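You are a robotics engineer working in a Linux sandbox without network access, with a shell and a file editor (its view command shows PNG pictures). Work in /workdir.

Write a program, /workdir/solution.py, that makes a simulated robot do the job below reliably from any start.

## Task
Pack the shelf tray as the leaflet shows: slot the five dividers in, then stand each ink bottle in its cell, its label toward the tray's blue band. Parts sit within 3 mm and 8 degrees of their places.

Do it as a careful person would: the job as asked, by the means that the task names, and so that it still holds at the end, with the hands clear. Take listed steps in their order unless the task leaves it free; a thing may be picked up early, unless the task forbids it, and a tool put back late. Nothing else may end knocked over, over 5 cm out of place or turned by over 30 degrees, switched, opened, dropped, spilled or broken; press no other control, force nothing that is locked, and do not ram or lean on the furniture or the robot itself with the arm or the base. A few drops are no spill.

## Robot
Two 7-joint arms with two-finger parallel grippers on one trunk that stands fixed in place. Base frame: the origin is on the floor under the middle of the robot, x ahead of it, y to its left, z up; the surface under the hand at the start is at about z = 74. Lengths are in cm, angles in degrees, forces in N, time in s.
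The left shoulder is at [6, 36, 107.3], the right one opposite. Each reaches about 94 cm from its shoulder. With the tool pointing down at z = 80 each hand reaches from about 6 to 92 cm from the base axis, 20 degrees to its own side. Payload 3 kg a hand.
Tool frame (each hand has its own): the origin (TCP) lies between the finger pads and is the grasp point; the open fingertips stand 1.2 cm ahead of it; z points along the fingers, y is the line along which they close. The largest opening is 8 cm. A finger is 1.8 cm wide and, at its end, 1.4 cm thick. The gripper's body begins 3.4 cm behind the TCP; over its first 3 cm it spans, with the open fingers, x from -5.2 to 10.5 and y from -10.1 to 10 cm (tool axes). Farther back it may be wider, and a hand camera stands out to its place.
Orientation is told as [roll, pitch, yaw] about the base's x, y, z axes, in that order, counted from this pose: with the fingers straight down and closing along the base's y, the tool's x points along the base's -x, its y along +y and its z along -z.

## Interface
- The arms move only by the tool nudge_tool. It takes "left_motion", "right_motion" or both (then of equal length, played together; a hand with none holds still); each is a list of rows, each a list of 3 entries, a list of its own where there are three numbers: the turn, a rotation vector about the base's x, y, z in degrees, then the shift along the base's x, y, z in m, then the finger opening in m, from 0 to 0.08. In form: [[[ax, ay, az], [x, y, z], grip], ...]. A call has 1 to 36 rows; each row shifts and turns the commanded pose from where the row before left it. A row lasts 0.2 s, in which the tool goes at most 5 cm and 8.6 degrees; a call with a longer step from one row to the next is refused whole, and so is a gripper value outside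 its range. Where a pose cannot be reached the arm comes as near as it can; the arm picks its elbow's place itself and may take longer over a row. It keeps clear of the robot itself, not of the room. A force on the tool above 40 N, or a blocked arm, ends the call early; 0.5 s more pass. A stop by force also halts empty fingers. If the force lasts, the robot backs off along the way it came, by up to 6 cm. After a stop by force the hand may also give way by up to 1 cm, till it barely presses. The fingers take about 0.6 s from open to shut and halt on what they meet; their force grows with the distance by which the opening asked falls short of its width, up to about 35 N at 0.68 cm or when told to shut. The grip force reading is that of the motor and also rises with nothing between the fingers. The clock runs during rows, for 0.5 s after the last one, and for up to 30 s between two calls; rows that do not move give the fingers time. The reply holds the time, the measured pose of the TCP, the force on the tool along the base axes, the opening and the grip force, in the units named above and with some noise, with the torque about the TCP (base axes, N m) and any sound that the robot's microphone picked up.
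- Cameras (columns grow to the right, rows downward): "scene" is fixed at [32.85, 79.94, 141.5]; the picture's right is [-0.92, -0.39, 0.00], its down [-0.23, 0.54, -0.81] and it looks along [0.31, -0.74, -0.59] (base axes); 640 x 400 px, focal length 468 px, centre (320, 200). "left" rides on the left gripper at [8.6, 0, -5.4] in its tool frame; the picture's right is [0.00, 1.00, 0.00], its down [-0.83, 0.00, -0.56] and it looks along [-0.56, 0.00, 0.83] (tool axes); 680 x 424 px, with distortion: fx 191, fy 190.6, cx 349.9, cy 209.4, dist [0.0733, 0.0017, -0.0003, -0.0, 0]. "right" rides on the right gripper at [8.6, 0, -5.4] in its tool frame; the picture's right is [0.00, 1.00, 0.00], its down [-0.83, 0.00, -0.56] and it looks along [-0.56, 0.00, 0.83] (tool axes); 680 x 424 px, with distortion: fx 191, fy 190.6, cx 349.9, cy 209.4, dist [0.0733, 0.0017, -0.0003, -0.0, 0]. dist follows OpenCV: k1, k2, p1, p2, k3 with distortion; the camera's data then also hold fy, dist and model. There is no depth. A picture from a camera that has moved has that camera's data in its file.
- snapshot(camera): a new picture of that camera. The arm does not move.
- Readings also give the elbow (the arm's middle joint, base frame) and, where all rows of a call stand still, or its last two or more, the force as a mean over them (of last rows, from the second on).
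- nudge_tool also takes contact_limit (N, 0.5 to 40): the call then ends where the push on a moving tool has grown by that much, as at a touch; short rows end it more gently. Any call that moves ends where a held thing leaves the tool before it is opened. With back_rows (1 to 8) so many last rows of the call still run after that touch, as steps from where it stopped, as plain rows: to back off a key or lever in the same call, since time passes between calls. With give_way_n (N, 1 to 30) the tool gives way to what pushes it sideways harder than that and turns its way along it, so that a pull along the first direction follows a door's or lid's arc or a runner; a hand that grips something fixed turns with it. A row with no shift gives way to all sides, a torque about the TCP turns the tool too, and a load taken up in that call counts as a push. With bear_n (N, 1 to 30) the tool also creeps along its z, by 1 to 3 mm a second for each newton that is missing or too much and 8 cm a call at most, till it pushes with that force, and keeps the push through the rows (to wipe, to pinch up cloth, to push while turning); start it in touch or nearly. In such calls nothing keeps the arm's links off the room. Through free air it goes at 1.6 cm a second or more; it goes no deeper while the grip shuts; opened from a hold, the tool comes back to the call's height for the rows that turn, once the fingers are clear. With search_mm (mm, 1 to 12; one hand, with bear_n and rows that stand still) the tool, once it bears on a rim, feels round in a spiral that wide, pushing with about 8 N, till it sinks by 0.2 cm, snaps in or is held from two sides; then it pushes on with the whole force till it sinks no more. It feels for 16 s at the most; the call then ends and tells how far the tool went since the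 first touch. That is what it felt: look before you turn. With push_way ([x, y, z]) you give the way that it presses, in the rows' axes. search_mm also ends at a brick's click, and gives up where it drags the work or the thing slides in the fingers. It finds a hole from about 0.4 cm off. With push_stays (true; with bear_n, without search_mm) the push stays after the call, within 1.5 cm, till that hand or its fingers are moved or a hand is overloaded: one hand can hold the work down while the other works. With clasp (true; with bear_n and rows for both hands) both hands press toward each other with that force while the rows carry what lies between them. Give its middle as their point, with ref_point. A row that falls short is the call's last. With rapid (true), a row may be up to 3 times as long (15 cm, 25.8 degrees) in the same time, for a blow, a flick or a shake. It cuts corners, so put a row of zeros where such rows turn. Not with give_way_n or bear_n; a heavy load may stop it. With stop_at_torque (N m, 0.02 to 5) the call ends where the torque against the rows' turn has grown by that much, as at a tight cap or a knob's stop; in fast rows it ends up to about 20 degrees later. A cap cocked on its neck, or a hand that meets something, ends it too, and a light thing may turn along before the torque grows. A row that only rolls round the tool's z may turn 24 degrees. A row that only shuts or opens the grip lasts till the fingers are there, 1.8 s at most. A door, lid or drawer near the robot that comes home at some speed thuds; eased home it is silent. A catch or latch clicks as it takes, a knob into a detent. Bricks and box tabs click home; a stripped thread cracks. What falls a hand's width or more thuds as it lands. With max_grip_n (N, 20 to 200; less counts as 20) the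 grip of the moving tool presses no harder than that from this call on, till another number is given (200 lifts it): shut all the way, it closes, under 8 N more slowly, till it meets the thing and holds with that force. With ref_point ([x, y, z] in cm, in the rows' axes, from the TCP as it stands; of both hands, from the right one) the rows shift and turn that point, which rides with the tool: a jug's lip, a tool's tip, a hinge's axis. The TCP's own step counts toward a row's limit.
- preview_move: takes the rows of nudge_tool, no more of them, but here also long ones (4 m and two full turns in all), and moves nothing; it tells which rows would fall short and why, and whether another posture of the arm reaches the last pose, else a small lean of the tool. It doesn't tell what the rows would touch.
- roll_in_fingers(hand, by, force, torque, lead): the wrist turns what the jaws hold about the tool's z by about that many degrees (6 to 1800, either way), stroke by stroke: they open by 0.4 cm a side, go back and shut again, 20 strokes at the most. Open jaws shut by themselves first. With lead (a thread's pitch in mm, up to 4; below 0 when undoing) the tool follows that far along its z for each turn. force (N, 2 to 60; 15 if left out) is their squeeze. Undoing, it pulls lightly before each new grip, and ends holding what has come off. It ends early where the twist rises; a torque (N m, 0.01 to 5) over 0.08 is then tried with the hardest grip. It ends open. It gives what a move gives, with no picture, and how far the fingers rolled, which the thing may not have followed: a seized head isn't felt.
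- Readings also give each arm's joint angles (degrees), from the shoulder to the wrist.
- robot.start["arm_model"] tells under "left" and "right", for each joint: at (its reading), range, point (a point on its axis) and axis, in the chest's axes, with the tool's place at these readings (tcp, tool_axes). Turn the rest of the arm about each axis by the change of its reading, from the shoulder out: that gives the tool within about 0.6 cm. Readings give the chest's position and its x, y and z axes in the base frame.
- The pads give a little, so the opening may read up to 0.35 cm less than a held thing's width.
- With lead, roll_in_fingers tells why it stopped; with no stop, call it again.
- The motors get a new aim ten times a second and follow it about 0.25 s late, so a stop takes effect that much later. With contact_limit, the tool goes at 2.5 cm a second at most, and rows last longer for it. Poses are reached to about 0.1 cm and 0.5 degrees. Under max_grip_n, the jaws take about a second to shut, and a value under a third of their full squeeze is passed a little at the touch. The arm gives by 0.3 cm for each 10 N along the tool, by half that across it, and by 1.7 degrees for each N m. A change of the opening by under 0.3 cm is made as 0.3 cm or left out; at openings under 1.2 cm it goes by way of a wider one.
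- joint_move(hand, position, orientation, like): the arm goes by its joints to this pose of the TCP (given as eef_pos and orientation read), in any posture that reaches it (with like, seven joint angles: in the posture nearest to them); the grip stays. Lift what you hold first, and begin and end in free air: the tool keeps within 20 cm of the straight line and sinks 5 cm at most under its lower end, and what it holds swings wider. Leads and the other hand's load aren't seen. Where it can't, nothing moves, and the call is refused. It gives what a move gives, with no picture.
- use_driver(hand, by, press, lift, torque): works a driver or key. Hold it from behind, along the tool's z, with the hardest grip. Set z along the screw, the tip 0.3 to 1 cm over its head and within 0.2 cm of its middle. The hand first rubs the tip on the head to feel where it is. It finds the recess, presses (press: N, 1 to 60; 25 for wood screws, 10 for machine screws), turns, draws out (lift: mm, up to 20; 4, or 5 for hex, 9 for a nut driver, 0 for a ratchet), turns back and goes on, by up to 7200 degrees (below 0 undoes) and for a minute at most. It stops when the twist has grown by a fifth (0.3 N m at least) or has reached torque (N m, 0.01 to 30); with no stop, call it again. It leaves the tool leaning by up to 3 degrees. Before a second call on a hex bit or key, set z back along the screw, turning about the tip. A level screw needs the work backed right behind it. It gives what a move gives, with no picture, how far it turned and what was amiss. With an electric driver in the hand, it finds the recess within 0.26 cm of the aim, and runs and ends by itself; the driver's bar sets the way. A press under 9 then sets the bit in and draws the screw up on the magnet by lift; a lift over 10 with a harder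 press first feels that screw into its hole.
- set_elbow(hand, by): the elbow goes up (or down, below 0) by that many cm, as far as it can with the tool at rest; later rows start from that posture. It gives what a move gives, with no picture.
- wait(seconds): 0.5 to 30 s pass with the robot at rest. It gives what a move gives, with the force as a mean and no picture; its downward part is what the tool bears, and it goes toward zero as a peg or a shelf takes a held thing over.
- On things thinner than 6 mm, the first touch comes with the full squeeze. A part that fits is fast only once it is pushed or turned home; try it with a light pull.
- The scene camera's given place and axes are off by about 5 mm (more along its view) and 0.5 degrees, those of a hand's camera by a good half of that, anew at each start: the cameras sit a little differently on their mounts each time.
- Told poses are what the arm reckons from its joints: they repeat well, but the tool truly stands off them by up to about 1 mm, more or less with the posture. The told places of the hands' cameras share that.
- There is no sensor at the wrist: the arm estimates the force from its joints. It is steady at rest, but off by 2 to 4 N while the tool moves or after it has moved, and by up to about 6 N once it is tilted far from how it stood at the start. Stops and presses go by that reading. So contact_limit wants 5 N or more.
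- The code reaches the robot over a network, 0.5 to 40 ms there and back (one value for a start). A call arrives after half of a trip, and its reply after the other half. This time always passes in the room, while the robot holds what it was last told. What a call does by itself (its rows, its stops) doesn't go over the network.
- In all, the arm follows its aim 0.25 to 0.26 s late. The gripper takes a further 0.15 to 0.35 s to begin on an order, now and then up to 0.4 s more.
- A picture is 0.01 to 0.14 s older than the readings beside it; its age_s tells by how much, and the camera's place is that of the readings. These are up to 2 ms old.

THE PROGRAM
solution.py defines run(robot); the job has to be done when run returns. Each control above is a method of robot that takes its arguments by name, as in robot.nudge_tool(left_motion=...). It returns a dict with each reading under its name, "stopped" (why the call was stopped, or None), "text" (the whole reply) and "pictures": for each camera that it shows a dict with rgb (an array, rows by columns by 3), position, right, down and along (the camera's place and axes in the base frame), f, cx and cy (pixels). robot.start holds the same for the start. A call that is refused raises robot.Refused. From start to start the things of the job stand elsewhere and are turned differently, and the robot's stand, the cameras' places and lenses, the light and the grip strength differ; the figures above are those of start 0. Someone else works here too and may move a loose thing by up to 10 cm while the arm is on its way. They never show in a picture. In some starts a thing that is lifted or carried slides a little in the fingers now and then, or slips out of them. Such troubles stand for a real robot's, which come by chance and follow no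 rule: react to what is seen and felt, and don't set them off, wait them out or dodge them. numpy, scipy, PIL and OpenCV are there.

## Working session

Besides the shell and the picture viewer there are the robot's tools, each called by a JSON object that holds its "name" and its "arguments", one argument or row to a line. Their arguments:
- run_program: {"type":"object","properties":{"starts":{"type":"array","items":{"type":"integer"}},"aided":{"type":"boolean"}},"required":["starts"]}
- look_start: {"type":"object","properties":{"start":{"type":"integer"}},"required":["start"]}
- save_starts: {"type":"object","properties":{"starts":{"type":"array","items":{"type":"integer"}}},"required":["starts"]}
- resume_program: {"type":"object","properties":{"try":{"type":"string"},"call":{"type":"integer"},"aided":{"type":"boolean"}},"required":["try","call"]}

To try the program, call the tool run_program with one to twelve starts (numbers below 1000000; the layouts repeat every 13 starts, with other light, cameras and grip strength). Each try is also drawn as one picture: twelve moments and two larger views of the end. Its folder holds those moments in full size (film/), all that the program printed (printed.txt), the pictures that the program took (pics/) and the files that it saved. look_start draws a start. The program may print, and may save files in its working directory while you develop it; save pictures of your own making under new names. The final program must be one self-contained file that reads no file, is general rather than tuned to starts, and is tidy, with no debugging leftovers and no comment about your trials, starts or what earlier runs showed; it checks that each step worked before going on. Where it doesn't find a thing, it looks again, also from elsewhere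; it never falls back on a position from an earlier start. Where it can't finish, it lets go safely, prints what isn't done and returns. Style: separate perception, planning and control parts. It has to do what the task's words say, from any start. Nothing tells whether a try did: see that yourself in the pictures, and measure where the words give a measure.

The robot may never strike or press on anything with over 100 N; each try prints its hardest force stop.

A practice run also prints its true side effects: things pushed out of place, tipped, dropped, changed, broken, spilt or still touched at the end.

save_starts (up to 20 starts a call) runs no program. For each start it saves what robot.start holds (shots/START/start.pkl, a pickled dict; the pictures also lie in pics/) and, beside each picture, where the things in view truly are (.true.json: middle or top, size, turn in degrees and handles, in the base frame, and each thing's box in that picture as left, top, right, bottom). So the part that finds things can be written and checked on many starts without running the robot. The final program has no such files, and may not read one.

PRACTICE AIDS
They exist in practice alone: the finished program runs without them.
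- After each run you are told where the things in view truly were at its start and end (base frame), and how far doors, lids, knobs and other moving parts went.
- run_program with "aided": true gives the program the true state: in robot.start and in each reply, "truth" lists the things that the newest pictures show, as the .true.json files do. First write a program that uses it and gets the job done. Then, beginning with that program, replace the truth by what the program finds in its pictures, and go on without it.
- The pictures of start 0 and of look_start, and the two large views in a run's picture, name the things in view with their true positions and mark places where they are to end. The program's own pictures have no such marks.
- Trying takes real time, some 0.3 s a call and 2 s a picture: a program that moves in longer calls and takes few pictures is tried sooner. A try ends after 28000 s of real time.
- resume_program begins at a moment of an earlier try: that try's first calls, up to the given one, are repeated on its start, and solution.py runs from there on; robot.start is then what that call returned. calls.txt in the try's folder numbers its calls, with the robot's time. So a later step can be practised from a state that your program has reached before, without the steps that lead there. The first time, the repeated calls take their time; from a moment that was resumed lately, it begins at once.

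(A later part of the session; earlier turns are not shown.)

View /workdir/v/a.png

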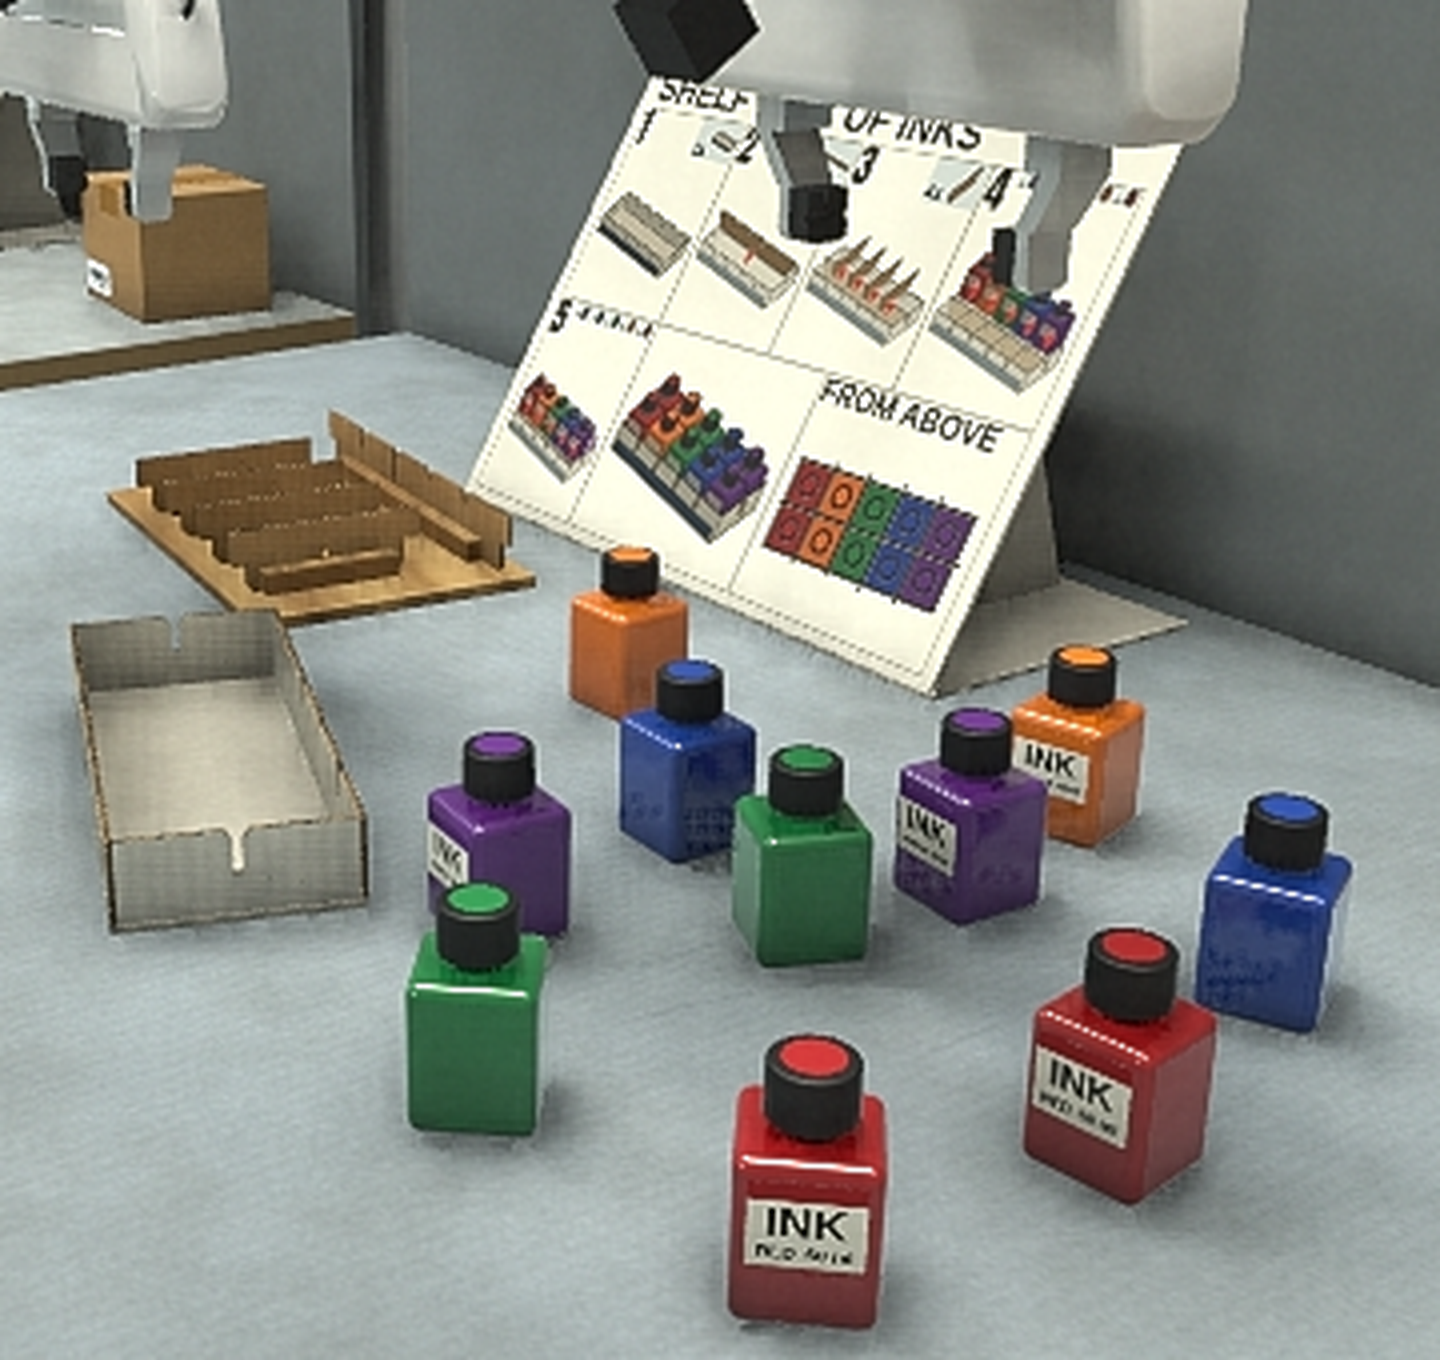

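```bash
cd /workdir; mkdir -p dev; cat > dev/base.py <<'E'
import numpy as np, time, pickle, json
from scipy.spatial.transform import Rotation as Rot
R0=np.diag([-1.,1.,-1.])
def ori(r,p,y): return Rot.from_euler('xyz',[r,p,y],degrees=True).as_matrix()@R0
def rpy(R): return Rot.from_matrix(R@R0).as_euler('xyz',degrees=True)
class A:
    def __init__(s,robot):
        s.r=robot; s.last=robot.start; s.log=[]; s.grip={'left':8,'right':8}
    def pose(s,h): return np.array(s.last[h+'_eef_pos']), ori(*s.last[h+'_orientation'])
    def rec(s,rep,tag):
        s.last=rep
        s.log.append((tag,{k:v for k,v in rep.items()}))
        return rep
    def go(s,h,p,R=None,g=None,step=4.,tag='',still=0,**kw):
        p0,Ra=s.pose(h)
        if R is None: R=Ra
        if g is not None: s.grip[h]=g
        d=np.array(p)-p0; rv=Rot.from_matrix(R@Ra.T).as_rotvec(degrees=True)
        n=int(max(1,np.ceil(np.linalg.norm(d)/step),np.ceil(np.linalg.norm(rv)/8)))
        rows=[[list(rv/n),list(d/n/100),s.grip[h]/100]]*n+[[[0,0,0],[0,0,0],s.grip[h]/100]]*still
        t=time.time()
        rep=s.r.nudge_tool(**{h+'_motion':rows},**kw)
        print(tag,h,'want',np.round(p,2),np.round(rpy(R),1),'got',rep[h+'_eef_pos'],rep[h+'_orientation'],'F',rep[h+'_wrist_force'],'open',rep[h+'_opening'],rep[h+'_finger_force'],rep['stopped'],list(rep.get('pictures',{})),'clk',rep['clock'],'t %.1f'%(time.time()-t))
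        return s.rec(rep,tag)
    def snap(s,c,tag=''):
        rep=s.r.snapshot(camera=c); s.log.append((tag,rep)); return rep
    def save(s): pickle.dump(s.log,open('log.pkl','wb'))
def campose(target,dist,az,down):
    """tool pose so that the camera looks at target, heading az, 'down' degrees below level"""
    R=ori(0,down-55.9,az)
    al=R@np.array([-0.5616,0,0.8274])
    c=np.array(target)-dist*al
    return c-R@np.array([8.6,0,-5.4]),R
E
cat > dev/e1.py <<'E'
def run(robot):
    a=A(robot)
    print(robot.start.keys()); print([m for m in dir(robot) if not m.startswith('_')])
    print(robot.start['truth'])
    r=a.go('right',[50,-35,102],tag='away'); print(r['text']); print(r.keys())
    r=a.snap('left'); print(r['text'],r.keys())
    # tray
    a.go('left',[59,4,95],ori(0,0,7),tag='tray1')
    a.go('left',[57,4,87],ori(0,0,7),tag='tray2')
    a.go('left',[58,10,84],ori(0,0,7),tag='tray3')
    a.go('left',[61,10,86],ori(0,20,7),tag='tray4')
    a.go('left',[59,12,86],ori(0,0,-83),tag='tray5')
    a.go('left',[60,9,86],ori(0,0,-40),tag='tray6')
    # rack
    a.go('left',[72,34,95],ori(0,0,18),tag='rack1')
    a.go('left',[72,34,85],ori(0,0,18),tag='rack2')
    a.go('left',[67,42,83],ori(0,0,-72),tag='rack3')
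    a.go('left',[66,46,81],ori(0,0,-72),tag='rack4')
    a.go('left',[78,37,83],ori(0,0,18),tag='rack5')
    a.go('left',[78,47,83],ori(0,0,-30),tag='rack6')
    a.go('left',[70,20,100],ori(0,0,0),tag='up')
    a.go('left',[80,5,98],ori(0,-15,0),tag='leaf1')
    a.go('left',[82,-3,94],ori(0,-15,0),tag='leaf2')
    a.go('left',[60,30,100],ori(0,0,0),tag='up')
    a.go('right',[57,-38.9,90],ori(0,0,9),tag='b1')
    a.go('right',[57,-38.9,81.2],ori(0,0,9),tag='b2')
    a.go('right',[57,-38.9,81.2],ori(0,0,9),g=0,still=4,tag='b3')
    a.go('right',[57,-38.9,88],ori(0,0,9),tag='b4')
    a.go('right',[57,-38.9,81.2],ori(0,0,9),tag='b5')
    a.go('right',[57,-38.9,81.2],ori(0,0,9),g=4,still=4,tag='b6')
    a.go('right',[57,-38.9,95],ori(0,0,9),tag='b7')
    r=robot.preview_move(right_motion=[[[0,0,0],[0.37,0,-0.1],0.04]]); print(r)
    r=robot.joint_move(hand='right',position=[57,-30,100],orientation=[0,0,170]); print(r)
    a.save()
E
cat dev/base.py dev/e1.py > solution.py
```

```text
(no output)
```

{"name": "run_program", "arguments": {
  "starts": [0],
  "aided": true
}}

```text
start 0: the program ran to its end; ended at 44 s after 27 calls; force stops 0; side effects: none; picture: runs/003_start0/film.png
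truly, at the start (base frame, cm): shelf tray middle [59.3, 4.1, 76.0], turned -83.0 degrees; long divider middle [78.9, 36.9, 76.6], turned -72.0 degrees; short divider middle [67.6, 41.2, 76.6], turned 18.0 degrees; short divider middle [69.2, 35.9, 76.6], turned 18.0 degrees; short divider middle [70.9, 30.7, 76.6], turned 18.0 degrees; short divider middle [72.6, 25.4, 76.6], turned 18.0 degrees; red ink bottle middle [75.2, -21.6, 77.9], turned -103.0 degrees; red ink bottle middle [62.4, -16.4, 77.9], turned -10.0 degrees; orange ink bottle middle [75.8, 9.6, 77.9], turned 108.0 degrees; orange ink bottle middle [60.9, -24.7, 77.9], turned -79.0 degrees; green ink bottle middle [73.2, -13.3, 77.9], turned -37.0 degrees; green ink bottle middle [57.0, -38.9, 77.9], turned -81.0 degrees; blue ink bottle middle [83.8, -25.7, 77.9], turned -29.0 degrees; blue ink bottle middle [40.6, -25.6, 77.9], turned 84.0 degrees; purple ink bottle middle [70.5, -29.4, 77.9], turned -99.0 degrees; purple ink bottle middle [43.2, -0.4, 77.9], turned -149.0 degrees
truly, at the end (base frame, cm): shelf tray middle [59.3, 4.1, 76.0], turned -83.0 degrees; long divider middle [78.9, 36.9, 76.6], turned -72.0 degrees; short divider middle [67.6, 41.2, 76.6], turned 18.0 degrees; short divider middle [69.2, 35.9, 76.6], turned 18.0 degrees; short divider middle [70.9, 30.7, 76.6], turned 18.0 degrees; short divider middle [72.6, 25.4, 76.6], turned 18.0 degrees; red ink bottle middle [75.2, -21.6, 77.9], turned -103.0 degrees; red ink bottle middle [62.4, -16.4, 77.9], turned -10.0 degrees; orange ink bottle middle [75.8, 9.6, 77.9], turned 108.0 degrees; orange ink bottle middle [60.9, -24.7, 77.9], turned -79.0 degrees; green ink bottle middle [73.2, -13.3, 77.9], turned -37.0 degrees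; green ink bottle middle [57.0, -38.9, 77.9], turned -82.0 degrees; blue ink bottle middle [83.8, -25.7, 77.9], turned -29.0 degrees; blue ink bottle middle [40.6, -25.6, 77.9], turned 84.0 degrees; purple ink bottle middle [70.5, -29.4, 77.9], turned -99.0 degrees; purple ink bottle middle [43.2, -0.4, 77.9], turned -149.0 degrees
1], 'right_opening': 4.04, 'right_finger_force': 0.2, 'right_joint angles': [102.5, -57.3, -82.6, 125.9, -58.9, 76.7, -123.2], 'right_elbow': [19.59, -59.6, 125.3], 'chest position': [0.02, 0.01, 107.28], 'chest axes': [[1.0, 0.0001, 0.0], [-0.0001, 1.0, 0.0], [0.0, 0.0, 1.0]], 'truth': [{'name': 'shelf tray', 'centre': [59.3, 4.1, 76.0], 'size': [25.3, 10.3, 4.0], 'yaw': -83.0, 'tilt': 0, 'foot_top_z': [74.0, 78.0]}, {'name': 'long divider', 'centre': [78.9, 36.9, 76.6], 'size': [26.4, 0.3, 3.6], 'yaw': -72.0, 'tilt': 0, 'foot_top_z': [74.8, 78.4]}, {'name': 'short divider', 'centre': [67.6, 41.2, 76.6], 'size': [11.4, 0.3, 3.6], 'yaw': 18.0, 'tilt': 0, 'foot_top_z': [74.8, 78.4]}, {'name': 'short divider', 'centre': [69.2, 35.9, 76.6], 'size': [11.4, 0.3, 3.6], 'yaw': 18.0, 'tilt': 0, 'foot_top_z': [74.8, 78.4]}, {'name': 'short divider', 'centre': [70.9, 30.7, 76.6], 'size': [11.4, 0.3, 3.6], 'yaw': 18.0, 'tilt': 0, 'foot_top_z': [74.8, 78.4]}, {'name': 'short divider', 'centre': [72.6, 25.4, 76.6], 'size': [11.4, 0.3, 3.6], 'yaw': 18.0, 'tilt': 0, 'foot_top_z': [74.8, 78.4]}, {'name': 'red ink bottle', 'centre': [75.2, -21.6, 77.9], 'size': [4.4, 4.4, 7.8], 'yaw': -103.0, 'tilt': 0, 'foot_top_z': [74.0, 81.8]}, {'name': 'red ink bottle', 'centre': [62.4, -16.4, 77.9], 'size': [4.4, 4.4, 7.8], 'yaw': -10.0, 'tilt': 0, 'foot_top_z': [74.0, 81.8]}, {'name': 'orange ink bottle', 'centre': [75.8, 9.6, 77.9], 'size': [4.4, 4.4, 7.8], 'yaw': 108.0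, 'tilt': 0, 'foot_top_z': [74.0, 81.8]}, {'name': 'orange ink bottle', 'centre': [60.9, -24.7, 77.9], 'size': [4.4, 4.4, 7.8], 'yaw': -79.0, 'tilt': 0, 'foot_top_z': [74.0, 81.8]}, {'name': 'green ink bottle', 'centre': [73.2, -13.3, 77.9], 'size': [4.4, 4.4, 7.8], 'yaw': -37.0, 'tilt': 0, 'foot_top_z': [74.0, 81.8]}, {'name': 'green ink bottle', 'centre': [57.0, -38.9, 77.9], 'size': [4.4, 4.4, 7.8], 'yaw': -82.0, 'tilt': 0, 'foot_top_z': [74.0, 81.8]}, {'name': 'blue ink bottle', 'centre': [83.8, -25.7, 77.9], 'size': [4.4, 4.4, 7.8], 'yaw': -29.0, 'tilt': 0, 'foot_top_z': [74.0, 81.8]}, {'name': 'blue ink bottle', 'centre': [40.6, -25.6, 77.9], 'size': [4.4, 4.4, 7.8], 'yaw': 84.0, 'tilt': 0, 'foot_top_z': [74.0, 81.8]}, {'name': 'purple ink bottle', 'centre': [70.5, -29.4, 77.9], 'size': [4.4, 4.4, 7.8], 'yaw': -99.0, 'tilt': 0, 'foot_top_z': [74.0, 81.8]}, {'name': 'purple ink bottle', 'centre': [43.2, -0.4, 77.9], 'size': [4.4, 4.4, 7.8], 'yaw': -149.0, 'tilt': 0, 'foot_top_z': [74.0, 81.8]}], 'pictures': {}}
```

```bash
cd /workdir; ls runs/003_start0 runs/003_start0/pics | tr '\n' ' '; cut -c1-900 runs/003_start0/printed.txt; head -5 runs/003_start0/calls.txt | cut -c1-300
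```

```text
runs/003_start0: calls.txt film film.png log.pkl pics printed.txt solution.py  runs/003_start0/pics: 000_left.json 000_left.png 000_right.json 000_right.png 000_scene.json 000_scene.png 002_left.json 002_left.png dict_keys(['stopped', 'text', 'clock', 'left_eef_pos', 'left_orientation', 'left_wrist_force', 'left_torque', 'left_opening', 'left_finger_force', 'left_joint angles', 'left_elbow', 'right_eef_pos', 'right_orientation', 'right_wrist_force', 'right_torque', 'right_opening', 'right_finger_force', 'right_joint angles', 'right_elbow', 'chest position', 'chest axes', 'truth', 'pictures', 'arm_model'])
['Refused', 'start']
[{'name': 'shelf tray', 'centre': [59.3, 4.1, 76.0], 'size': [25.3, 10.3, 4.0], 'yaw': -83.0, 'tilt': 0, 'foot_top_z': [74.0, 78.0]}, {'name': 'long divider', 'centre': [78.9, 36.9, 76.6], 'size': [26.4, 0.3, 3.6], 'yaw': -72.0, 'tilt': 0, 'foot_top_z': [74.8, 78.4]}, {'name': 'short divider', 'centre': [67.6, 41.2, 76.6], 'size': [11.4, 0.3, 3.6], 'yaw': 18.0, 'tilt': 0, 'foot_top_z': [74.8, 78.4]}, {'name': 'short divider', 'centre': [69.2, 35.9, 76.6], 'size': [11.4, 0.3, 3.6], 'yaw': 18.0, 'tilt': 0, 'foot_top_z': [74.8, 78.4]}, {'name': 'short divider', 'centre': [70.9, 30.7, 76.6], 'size': [11.4, 0.3, 3.6], 'yaw': 18.0, 'tilt': 0, 'foot_top_z': [74.8, 78.4]}, {'name': 'short divider', 'centre': [72.6, 25.4, 76.6], 'size': [11.4, 0.3, 3.6], 'yaw': 18.0, 'tilt': 0, 'foot_top_z': [74.8, 78.4]}, {'name': 'red ink bottle', 'centre': [75.2, -21.6, 77.9], 'size': [4.4, 4.4, 7.8], 'yaw': -
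away right want [ 50 -35 102] [0.  0.  0.1] got [50.0, -34.93, 102.03] [0.2, -0.1, 0.1] F [2.8, 0.6, 0.4] open 8.0 0.1 None [] clk 1.3 t 1.0
clock: 1.3
left_eef_pos: [53.64, 15.07, 108.78]
left_orientation: [0.0, 0.0, -0.1]
left_wrist_force: [-0.4, -0.3, -0.9]
left_torque: [0.03, 0.05, -0.01]
left_opening: 8.0
left_finger_force: 0.1
left_joint angles: [18.7, -5.4, 4.9, 122.3, 0.5, 63.0, 23.3]
left_elbow: [10.7, 33.68, 139.5]
right_eef_pos: [50.0, -34.93, 102.03]
right_orientation: [0.2, -0.1, 0.1]
right_wrist_force: [2.8, 0.6, 0.4]
right_torque: [-0.15, 0.34, -0.12]
right_opening: 8.0
right_finger_force: 0.1
right_joint angles: [5.6, -14.9, -4.2, 143.0, -1.1, 51.7, 2.0]
right_elbow: [5.92, -36.58, 139.99]
right joints allow a turn about the tool's z of: [120.0, -220.0]
chest position: [0.03, 0.03, 107.28]
chest axes: [[1.0, -0.0001, -0.0002], [0.0001, 1.0, -0.0002], [0.0002, 0.0002, 1.0]]
dict_keys(['stopped', 'text', 'clock', 'left_eef_pos', 'left_orientation', 'left_wrist_force', 'left_torque', 'left_opening', 'left_finger_force', 'left_joint angles', 'left_elbow', 'right_eef_pos', 'right_orientation', 'right_wrist_force', 'right_torque', 'right_opening', 'right_finger_force', 'right_joint angles', 'right_elbow', "right joints allow a turn about the tool's z of", 'chest position', 'chest axes', 'truth', 'pictures'])
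taken dict_keys(['stopped', 'text', 'taken', 'truth', 'pictures'])
tray1 left want [59  4 95] [0. 0. 7.] got [58.96, 4.01, 95.0] [0.2, 0.0, 7.0] F [-0.8, 0.8, 0.2] open 8.0 0.1 None [] clk 3.0 t 1.0
tray2 left want [57  4 87] [0. 0. 7.] got [57.01, 4.05, 87.0] [-0.1, -0.1, 7.0] F [-0.4, -0.4, -0.2] open 8.0 0.1 None [] clk 4.1 t 0.9
tray3 left want [58 10 84] [0. 0. 7.] got [57.99, 9.91, 83.94] [-0.2, 0.0, 6.9] F [-0.8, -1.3, 0.0] open 8.0 0.1 None [] clk 5.0 t 0.7
tray4 left want [61 10 86] [ 0. 20.  7.] got [61.03, 10.06, 86.13] [0.0, 20.2, 7.0] F [-1.0, -1.0, -0.1] open 8.0 0.0 None [] clk 6.1 t 0.9
tray5 left want [59 12 86] [  0.   0. -83.] got [59.02, 11.99, 85.96] [0.1, -0.1, -82.9] F [-1.0, -0.6, -1.5] open 8.0 0.1 None [] clk 9.0 t 2.2
tray6 left want [60  9 86] [  0.   0. -40.] got [60.02, 9.0, 85.98] [-0.2, -0.1, -39.9] F [1.0, -0.1, 0.5] open 8.0 0.1 None [] clk 10.7 t 1.2
rack1 left want [72 34 95] [ 0.  0. 18.] got [71.96, 34.04, 95.09] [0.3, 0.2, 18.0] F [-0.8, -0.1, 0.0] open 8.0 0.1 None [] clk 13.0 t 1.7
rack2 left want [72 34 85] [ 0.  0. 18.] got [71.99, 33.94, 84.98] [0.0, -0.2, 17.9] F [-0.2, 0.7, -0.6] open 8.0 0.1 None [] clk 14.1 t 1.3
rack3 left want [67 42 83] [  0.   0. -72.] got [66.9, 41.94, 82.91] [0.0, 0.4, -72.2] F [-0.9, 0.7, -0.8] open 8.0 0.0 None [] clk 17.2 t 2.2
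rack4 left want [66 46 81] [  0.   0. -72.] got [66.07, 46.07, 80.94] [0.0, -0.2, -71.7] F [-0.1, -0.1, 0.5] open 8.0 0.1 None [] clk 18.1 t 0.7
rack5 left want [78 37 83] [ 0.  0. 18.] got [77.92, 36.98, 83.03] [0.0, -0.2, 17.9] F [0.3, 1.0, -0.9] open 8.0 0.1 None [] clk 21.0 t 2.1
rack6 left want [78 47 83] [  0.   0. -30.] got [77.98, 46.89, 82.97] [-0.2, 0.2, -30.2] F [-0.5, -0.9, -0.3] open 8.0 0.1 None [] clk 22.8 t 1.0
up left want [ 70  20 100] [0. 0. 0.] got [69.95, 20.07, 99.99] [0.1, 0.0, 0.4] F [-0.3, -0.2, -1.3] open 8.0 0.1 None [] clk 25.1 t 1.4
leaf1 left want [80  5 98] [  0. -15.   0.] got [79.96, 4.94, 97.95] [0.2, -14.9, 0.0] F [0.0, 0.6, -0.6] open 8.0 0.1 None [] clk 26.8 t 1.5
leaf2 left want [82 -3 94] [  0. -15.   0.] got [81.84, -2.89, 94.13] [-0.2, -15.5, -0.3] F [0.4, 1.0, 0.9] open 8.0 0.2 None [] clk 28.3 t 1.2
up left want [ 60  30 100] [0. 0. 0.] got [60.3, 29.81, 99.92] [0.2, 0.3, -0.2] F [-0.7, -0.2, -0.1] open 8.0 0.0 None [] clk 31.9 t 2.2
b1 right want [ 57.  -38.9  90. ] [0. 0. 9.] got [56.97, -38.92, 90.04] [0.1, -0.1, 9.0] F [1.2, 0.9, 0.9] open 8.0 0.1 None [] clk 33.2 t 1.4
b2 right want [ 57.  -38.9  81.2] [0. 0. 9.] got [56.98, -38.9, 81.13] [0.1, 0.1, 9.0] F [1.1, 0.7, 0.5] open 8.0 0.1 None [] clk 34.3 t 0.7
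b3 right want [ 57.  -38.9  81.2] [0. 0. 9.] got [56.99, -38.84, 81.27] [-0.4, -0.1, 9.0] F [1.2, -0.1, 1.6] open 2.72 35.3 None [] clk 35.8 t 1.0
b4 right want [ 57.  -38.9  88. ] [0. 0. 9.] got [57.0, -38.96, 87.91] [0.1, 0.2, 9.0] F [0.3, 0.2, -0.8] open 2.72 35.3 None [] clk 36.8 t 0.9
b5 right want [ 57.  -38.9  81.2] [0. 0. 9.] got [56.96, -38.79, 81.26] [0.1, 0.1, 9.1] F [0.5, 0.6, -0.7] open 2.72 34.6 None [] clk 37.6 t 0.9
b6 right want [ 57.  -38.9  81.2] [0. 0. 9.] got [57.01, -38.96, 81.25] [0.1, 0.1, 9.0] F [0.4, 0.5, 0.5] open 4.04 0.1 None [] clk 39.2 t 1.4
b7 right want [ 57.  -38.9  95. ] [0. 0. 9.] got [57.05, -38.92, 94.95] [0.0, -0.2, 9.1] F [1.1, 0.6, -0.3] open 4.04 0.1 None [] clk 40.5 t 0.8
{'stopped': None, 'text': 'right hand would fall short: row 1 (row 1: the arm is stretched; short by 7.5 cm and 0.0 degrees; no clear posture reaches the last pose from here)', 'right hand would fall short': 'row 1 (row 1: the arm is stretched; short by 7.5 cm and 0.0 degrees; no clear posture reaches the last pose from here)', 'truth': [{'name': 'shelf tray', 'centre': [59.3, 4.1, 76.0], 'size': [25.3, 10.3, 4.0], 'yaw': -83.0, 'tilt': 0, 'foot_top_z': [74.0, 78.0]}, {'name': 'long divider', 'centre': [78.9, 36.9, 76.6], 'size': [26.4, 0.3, 3.6], 'yaw': -72.0, 'tilt': 0, 'foot_top_z': [74.8, 78.4]}, {'name': 'short divider', 'centre': [67.6, 41.2, 76.6], 'size': [11.4, 0.3, 3.6], 'yaw': 18.0, 'tilt': 0, 'foot_top_z': [74.8, 78.4]}, {'name': 'short divider', 'centre': [69.2, 35.9, 76.6], 'size': [11.4, 0.3, 3.6], 'yaw': 18.0, 'tilt': 0, 'foot_top_z': [74.8, 78.4]}, {'name': 'short divide
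{'stopped': None, 'text': 'clock: 43.9\nleft_eef_pos: [60.3, 29.83, 99.92]\nleft_orientation: [0.1, 0.3, -0.1]\nleft_wrist_force: [-0.5, -1.1, -1.5]\nleft_torque: [0.22, -0.03, 0.09]\nleft_opening: 8.0\nleft_finger_force: 0.0\nleft_joint angles: [14.6, 4.7, -8.2, 123.9, 0.7, 51.8, 5.9]\nleft_elbow: [16.68, 34.44, 138.11]\nright_eef_pos: [57.01, -29.98, 99.95]\nright_orientation: [-0.1, 0.0, 170.1]\nright_wrist_force: [0.0, 0.5, 1.5]\nright_torque: [-0.04, -0.13, 0.01]\nright_opening: 4.04\nright_finger_force: 0.2\nright_joint angles: [102.5, -57.3, -82.6, 125.9, -58.9, 76.7, -123.2]\nright_elbow: [19.59, -59.6, 125.3]\nchest position: [0.02, 0.01, 107.28]\nchest axes: [[1.0, 0.0001, 0.0], [-0.0001, 1.0, 0.0], [0.0, 0.0, 1.0]]', 'clock': 43.9, 'left_eef_pos': [60.3, 29.83, 99.92], 'left_orientation': [0.1, 0.3, -0.1], 'left_wrist_force': [-0.5, -1.1, -1.5], 'left_torque': [0.22, -0.03, 0.
1 1.3 s nudge_tool
2 1.3 s snapshot
3 3.0 s nudge_tool
4 4.1 s nudge_tool
5 5.0 s nudge_tool
```

```bash
cd /workdir; cat > dev/e1.py <<'E'
def run(robot):
    a=A(robot)
    def gs(h,p,R,tag,**k):
        a.go(h,p,R,tag=tag,still=1,**k); a.snap(h,tag)
    a.go('right',[50,-35,102],tag='away')
    gs('left',[59,4,95],ori(0,0,7),tag='tray1')
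    gs('left',[57,4,87],ori(0,0,7),tag='tray2')
    gs('left',[58,10,84],ori(0,0,7),tag='tray3')
    gs('left',[61,10,86],ori(0,20,7),tag='tray4')
    gs('left',[59,12,86],ori(0,0,-83),tag='tray5')
    gs('left',[60,9,86],ori(0,0,-40),tag='tray6')
    gs('left',[72,34,95],ori(0,0,18),tag='rack1')
    gs('left',[72,34,85],ori(0,0,18),tag='rack2')
    gs('left',[67,42,83],ori(0,0,-72),tag='rack3')
    gs('left',[66,46,81],ori(0,0,-72),tag='rack4')
    gs('left',[78,37,83],ori(0,0,18),tag='rack5')
    gs('left',[78,47,83],ori(0,0,-30),tag='rack6')
    a.go('left',[70,20,100],ori(0,0,0),tag='up')
    gs('left',[80,5,98],ori(0,-15,0),tag='leaf1')
    gs('left',[82,-3,94],ori(0,-15,0),tag='leaf2')
    a.go('left',[60,30,100],ori(0,0,0),tag='up')
    gs('right',[57,-38.9,90],ori(0,0,9),tag='b1')
    gs('right',[57,-38.9,81.2],ori(0,0,9),tag='b2')
    gs('right',[57,-38.9,81.2],ori(0,0,9),g=0,tag='b3')
    gs('right',[57,-38.9,88],ori(0,0,9),tag='b4')
    a.go('right',[57,-38.9,81.2],ori(0,0,9),tag='b5')
    a.go('right',[57,-38.9,81.2],ori(0,0,9),g=4,still=4,tag='b6')
    a.go('right',[57,-38.9,95],ori(0,0,9),tag='b7')
    z=[0,0,0]
    def n(rows,tag):
        r=robot.nudge_tool(right_motion=rows); print(tag,r['right_eef_pos'],r['right_orientation'],r['right_wrist_force'],r['clock'])
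    for i in range(3): n([[z,z,.04]],'zero')
    for i in range(8): n([[z,[0.0003,0,0],.04]],'x.03')
    for i in range(8): n([[z,[0,-0.0003,0],.04]],'y-.03')
    for i in range(4): n([[[0,0,.2],z,.04]],'yaw.2')
    for i in range(3):
        n([[z,[0.03,0.02,0],.04]]*3,'fw'); n([[z,z,.04]],'zero'); n([[z,[-0.03,-0.02,0],.04]]*3,'bk'); n([[z,z,.04]],'zero')
    for i in range(2):
        n([[z,[0.03,0.02,0],.04]]*3+[[z,z,.04]]*4,'fw+4'); n([[z,[-0.03,-0.02,0],.04]]*3+[[z,z,.04]]*4,'bk+4')
    r=robot.wait(seconds=2); print('wait',r['right_eef_pos'],r['right_orientation'])
    a.save()
E
cat dev/base.py dev/e1.py > solution.py
```

```text
(no output)
```

{"name": "run_program", "arguments": {
  "starts": [0],
  "aided": true
}}

```text
start 0: the program ran to its end; ended at 80 s after 82 calls; force stops 0; side effects: none; picture: runs/004_start0/film.png
truly, at the start (base frame, cm): shelf tray middle [59.3, 4.1, 76.0], turned -83.0 degrees; long divider middle [78.9, 36.9, 76.6], turned -72.0 degrees; short divider middle [67.6, 41.2, 76.6], turned 18.0 degrees; short divider middle [69.2, 35.9, 76.6], turned 18.0 degrees; short divider middle [70.9, 30.7, 76.6], turned 18.0 degrees; short divider middle [72.6, 25.4, 76.6], turned 18.0 degrees; red ink bottle middle [75.2, -21.6, 77.9], turned -103.0 degrees; red ink bottle middle [62.4, -16.4, 77.9], turned -10.0 degrees; orange ink bottle middle [75.8, 9.6, 77.9], turned 108.0 degrees; orange ink bottle middle [60.9, -24.7, 77.9], turned -79.0 degrees; green ink bottle middle [73.2, -13.3, 77.9], turned -37.0 degrees; green ink bottle middle [57.0, -38.9, 77.9], turned -81.0 degrees; blue ink bottle middle [83.8, -25.7, 77.9], turned -29.0 degrees; blue ink bottle middle [40.6, -25.6, 77.9], turned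 84.0 degrees; purple ink bottle middle [70.5, -29.4, 77.9], turned -99.0 degrees; purple ink bottle middle [43.2, -0.4, 77.9], turned -149.0 degrees
truly, at the end (base frame, cm): shelf tray middle [59.3, 4.1, 76.0], turned -83.0 degrees; long divider middle [78.9, 36.9, 76.6], turned -72.0 degrees; short divider middle [67.6, 41.2, 76.6], turned 18.0 degrees; short divider middle [69.2, 35.9, 76.6], turned 18.0 degrees; short divider middle [70.9, 30.7, 76.6], turned 18.0 degrees; short divider middle [72.6, 25.4, 76.6], turned 18.0 degrees; red ink bottle middle [75.2, -21.6, 77.9], turned -103.0 degrees; red ink bottle middle [62.4, -16.4, 77.9], turned -10.0 degrees; orange ink bottle middle [75.8, 9.6, 77.9], turned 108.0 degrees; orange ink bottle middle [60.9, -24.7, 77.9], turned -79.0 degrees; green ink bottle middle [73.2, -13.3, 77.9], turned -37.0 degrees; green ink bottle middle [57.1, -38.9, 77.9], turned -81.0 degrees; blue ink bottle middle [83.8, -25.7, 77.9], turned -29.0 degrees; blue ink bottle middle [40.6, -25.6, 77.9], turned 84.0 degrees; purple ink bottle middle [70.5, -29.4, 77.9], turned -99.0 degrees; purple ink bottle middle [43.2, -0.4, 77.9], turned -149.0 degrees
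, 1.1] 44.3
zero [56.94, -38.91, 95.0] [-0.4, 0.1, 8.6] [1.1, 0.5, 1.1] 45.0
x.03 [56.94, -38.91, 95.0] [-0.4, 0.1, 8.6] [1.2, 0.5, 1.1] 45.7
x.03 [56.94, -38.91, 95.0] [-0.4, 0.1, 8.6] [1.0, 0.5, 1.1] 46.4
x.03 [57.13, -38.98, 95.0] [-0.4, 0.1, 8.6] [1.8, 0.1, 0.8] 47.1
x.03 [57.12, -38.97, 95.01] [-0.4, 0.1, 8.6] [1.8, 0.2, 0.9] 47.8
x.03 [57.13, -38.98, 95.01] [-0.4, 0.1, 8.6] [1.7, 0.2, 0.9] 48.5
x.03 [57.2, -38.93, 95.03] [-0.4, 0.1, 8.6] [1.3, -0.3, 1.3] 49.2
x.03 [57.2, -38.94, 95.02] [-0.4, 0.1, 8.6] [1.4, -0.3, 1.2] 49.9
x.03 [57.2, -38.93, 95.03] [-0.4, 0.1, 8.6] [1.4, -0.3, 1.1] 50.6
y-.03 [57.2, -38.94, 95.02] [-0.4, 0.1, 8.6] [1.4, -0.4, 1.2] 51.3
y-.03 [57.26, -39.04, 95.01] [-0.4, 0.1, 8.6] [1.3, -0.2, 1.1] 52.0
y-.03 [57.26, -39.03, 95.0] [-0.4, 0.1, 8.6] [1.2, -0.2, 1.2] 52.7
y-.03 [57.26, -39.03, 95.01] [-0.4, 0.1, 8.6] [1.3, -0.1, 1.2] 53.4
y-.03 [57.26, -39.03, 95.01] [-0.4, 0.1, 8.6] [1.2, -0.3, 1.2] 54.1
y-.03 [57.29, -39.13, 95.0] [-0.4, 0.1, 8.6] [1.5, -0.1, 0.5] 54.8
y-.03 [57.29, -39.12, 94.99] [-0.4, 0.1, 8.6] [1.5, 0.0, 0.5] 55.5
y-.03 [57.17, -39.17, 95.02] [-0.4, 0.1, 8.6] [1.8, 0.7, 0.0] 56.2
yaw.2 [57.18, -39.17, 95.02] [-0.4, 0.1, 9.1] [1.1, 0.5, 0.4] 56.9
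yaw.2 [57.18, -39.17, 95.02] [-0.4, 0.1, 9.1] [1.0, 0.4, 0.3] 57.6
yaw.2 [57.18, -39.17, 95.02] [-0.4, 0.1, 9.1] [1.3, 0.5, 0.3] 58.4
yaw.2 [57.18, -39.17, 95.02] [-0.4, 0.1, 9.6] [2.1, 0.6, 0.4] 59.1
fw [66.27, -33.13, 94.94] [-0.4, 0.2, 9.6] [1.2, 0.6, 0.3] 60.3
zero [66.23, -33.16, 95.0] [-0.4, 0.1, 9.6] [2.2, 0.2, 1.8] 61.0
bk [57.25, -39.2, 95.01] [-0.4, -0.1, 9.6] [0.9, 0.6, 1.2] 62.1
zero [57.23, -39.15, 95.02] [-0.4, 0.1, 9.6] [1.6, -0.7, 1.6] 62.8
fw [66.22, -33.15, 95.03] [-0.4, 0.3, 9.6] [0.6, -1.0, 0.9] 63.9
zero [66.23, -33.17, 95.03] [-0.4, 0.1, 9.6] [1.8, 0.4, 0.8] 64.6
bk [57.24, -39.16, 94.98] [-0.4, -0.1, 9.6] [0.5, -0.1, 0.8] 65.7
zero [57.24, -39.17, 94.99] [-0.4, 0.1, 9.6] [0.1, 0.5, 0.9] 66.5
fw [66.22, -33.15, 95.05] [-0.4, 0.3, 9.6] [1.6, -0.4, 1.5] 67.5
zero [66.22, -33.15, 95.05] [-0.4, 0.1, 9.6] [1.4, -0.3, 1.8] 68.3
bk [57.23, -39.14, 95.0] [-0.4, -0.1, 9.6] [0.3, 0.1, 1.9] 69.4
zero [57.23, -39.15, 95.01] [-0.4, 0.1, 9.6] [1.0, 0.3, 0.8] 70.1
fw+4 [66.22, -33.15, 95.04] [-0.4, 0.1, 9.6] [1.5, 0.3, 1.0] 72.0
bk+4 [57.24, -39.13, 94.99] [-0.4, 0.1, 9.6] [1.5, 0.9, 1.4] 73.9
fw+4 [66.23, -33.18, 95.0] [-0.4, 0.1, 9.6] [0.7, -0.3, 0.2] 75.8
bk+4 [57.21, -39.17, 95.0] [-0.4, 0.1, 9.6] [1.4, 0.8, 1.2] 77.7
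wait [57.2, -39.16, 95.0] [-0.4, 0.1, 9.6]
```

```bash
cd /workdir; cut -c1-200 runs/004_start0/printed.txt | head -26; ls runs/004_start0/pics/*.png | tr '\n' ' '; python3 -c "
import pickle
from PIL import Image
L=pickle.load(open('runs/004_start0/log.pkl','rb'))
ims={t:list(r['pictures'].values())[0]['rgb'] for t,r in L if r.get('pictures')}
for name,ks in [('t',['tray1','tray2','tray3','tray4','tray5','tray6']),('r',['rack%d'%i for i in range(1,7)]),('b',['leaf1','leaf2','b1','b2','b3','b4'])]:
    W=Image.new('RGB',(1360,424*3))
    for j,k in enumerate(ks): W.paste(Image.fromarray(ims[k]),((j%2)*680,(j//2)*424))
    W.save(f'v/{name}.png')
"
```

```text
away right want [ 50 -35 102] [0.  0.  0.1] got [50.0, -34.93, 102.03] [0.2, -0.1, 0.1] F [2.8, 0.6, 0.4] open 8.0 0.1 None [] clk 1.3 t 1.1
tray1 left want [59  4 95] [0. 0. 7.] got [58.95, 3.99, 94.98] [0.1, -0.1, 6.9] F [-1.5, 0.2, -1.1] open 8.0 0.1 None [] clk 3.2 t 1.2
tray2 left want [57  4 87] [0. 0. 7.] got [56.99, 4.01, 87.01] [0.1, -0.1, 6.9] F [0.0, 0.9, -0.5] open 8.0 0.1 None [] clk 4.5 t 0.7
tray3 left want [58 10 84] [0. 0. 7.] got [58.05, 10.06, 83.98] [-0.1, 0.3, 7.3] F [0.9, -0.3, 0.0] open 8.0 0.1 None [] clk 5.6 t 0.7
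tray4 left want [61 10 86] [ 0. 20.  7.] got [61.0, 9.96, 86.05] [-0.1, 19.7, 7.1] F [-0.7, -1.5, -0.8] open 8.0 0.0 None [] clk 7.0 t 1.1
tray5 left want [59 12 86] [  0.   0. -83.] got [58.93, 11.97, 86.0] [0.2, 0.3, -83.2] F [-0.6, 0.3, -0.6] open 8.0 0.0 None [] clk 10.1 t 1.7
tray6 left want [60  9 86] [  0.   0. -40.] got [59.99, 8.93, 85.98] [-0.2, -0.1, -39.9] F [-1.7, -0.8, 0.4] open 8.0 0.1 None [] clk 12.0 t 1.2
rack1 left want [72 34 95] [ 0.  0. 18.] got [71.95, 34.05, 95.03] [-0.1, 0.2, 17.9] F [-0.5, 1.2, -0.1] open 8.0 0.1 None [] clk 14.3 t 1.4
rack2 left want [72 34 85] [ 0.  0. 18.] got [72.04, 34.0, 85.01] [0.1, -0.1, 17.8] F [-0.7, 1.3, -0.9] open 8.0 0.0 None [] clk 15.6 t 0.8
rack3 left want [67 42 83] [  0.   0. -72.] got [67.05, 42.01, 82.92] [0.1, 0.1, -71.9] F [-2.6, 1.0, -0.9] open 8.0 0.1 None [] clk 18.8 t 1.8
rack4 left want [66 46 81] [  0.   0. -72.] got [65.99, 46.02, 81.05] [0.1, 0.0, -71.8] F [-0.1, 0.2, 0.1] open 8.0 0.1 None [] clk 19.9 t 0.7
rack5 left want [78 37 83] [ 0.  0. 18.] got [77.92, 36.98, 82.97] [-0.3, -0.1, 17.8] F [-1.2, -0.4, -0.4] open 8.0 0.1 None [] clk 23.0 t 2.5
rack6 left want [78 47 83] [  0.   0. -30.] got [78.03, 47.07, 83.03] [0.4, -0.2, -29.9] F [-2.5, -1.2, -0.3] open 8.0 0.1 None [] clk 24.9 t 1.4
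up left want [ 70  20 100] [0. 0. 0.] got [70.07, 19.9, 100.08] [-0.4, 0.0, 0.0] F [-0.2, -0.4, -0.5] open 8.0 0.0 None [] clk 27.4 t 1.5
leaf1 left want [80  5 98] [  0. -15.   0.] got [79.95, 5.0, 97.91] [0.3, -14.8, 0.0] F [-0.2, -0.4, -0.1] open 8.0 0.1 None [] clk 29.3 t 1.1
leaf2 left want [82 -3 94] [  0. -15.   0.] got [81.85, -2.6, 94.18] [-0.3, -15.0, 0.1] F [0.0, 0.8, -0.6] open 8.0 0.0 None [] clk 30.7 t 1.1
up left want [ 60  30 100] [0. 0. 0.] got [60.04, 30.05, 100.02] [0.0, -0.4, 0.0] F [0.1, -0.1, -0.1] open 8.0 0.0 None [] clk 33.8 t 1.8
b1 right want [ 57.  -38.9  90. ] [0. 0. 9.] got [56.95, -38.94, 90.0] [0.2, 0.0, 9.0] F [1.1, -0.4, 1.4] open 8.0 0.0 None [] clk 35.3 t 1.1
b2 right want [ 57.  -38.9  81.2] [0. 0. 9.] got [57.03, -38.85, 81.19] [-0.2, 0.0, 9.0] F [0.3, 0.6, 1.5] open 8.0 0.0 None [] clk 36.6 t 1.0
b3 right want [ 57.  -38.9  81.2] [0. 0. 9.] got [56.98, -38.89, 81.26] [-0.3, 0.0, 9.0] F [0.6, 0.1, 1.1] open 2.72 34.3 None [] clk 38.0 t 1.4
b4 right want [ 57.  -38.9  88. ] [0. 0. 9.] got [56.98, -38.93, 87.98] [0.2, 0.2, 9.0] F [1.1, 0.0, -0.5] open 2.72 35.1 None [] clk 39.1 t 1.4
b5 right want [ 57.  -38.9  81.2] [0. 0. 9.] got [56.97, -38.86, 81.26] [-0.1, -0.2, 9.1] F [1.0, 0.2, -1.0] open 2.72 34.8 None [] clk 40.0 t 1.0
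b6 right want [ 57.  -38.9  81.2] [0. 0. 9.] got [57.06, -38.87, 81.12] [0.3, 0.0, 9.1] F [1.2, 0.4, 1.5] open 4.04 0.0 None [] clk 41.5 t 1.4
b7 right want [ 57.  -38.9  95. ] [0. 0. 9.] got [56.94, -38.93, 95.01] [-0.4, 0.0, 8.6] F [0.9, 0.4, 0.3] open 4.04 0.1 None [] clk 42.9 t 1.0
zero [56.94, -38.91, 95.0] [-0.4, 0.1, 8.6] [1.1, 0.6, 1.1] 43.5
zero [56.94, -38.91, 94.99] [-0.4, 0.1, 8.6] [1.1, 0.6, 1.1] 44.3
runs/004_start0/pics/000_left.png runs/004_start0/pics/000_right.png runs/004_start0/pics/000_scene.png runs/004_start0/pics/003_left.png runs/004_start0/pics/005_left.png runs/004_start0/pics/008_left.png runs/004_start0/pics/010_left.png runs/004_start0/pics/012_left.png runs/004_start0/pics/015_left.png runs/004_start0/pics/017_left.png runs/004_start0/pics/019_left.png runs/004_start0/pics/022_left.png runs/004_start0/pics/024_left.png runs/004_start0/pics/026_left.png runs/004_start0/pics/029_left.png runs/004_start0/pics/032_left.png runs/004_start0/pics/035_left.png runs/004_start0/pics/038_right.png runs/004_start0/pics/041_right.png runs/004_start0/pics/043_right.png runs/004_start0/pics/045_right.png 
```

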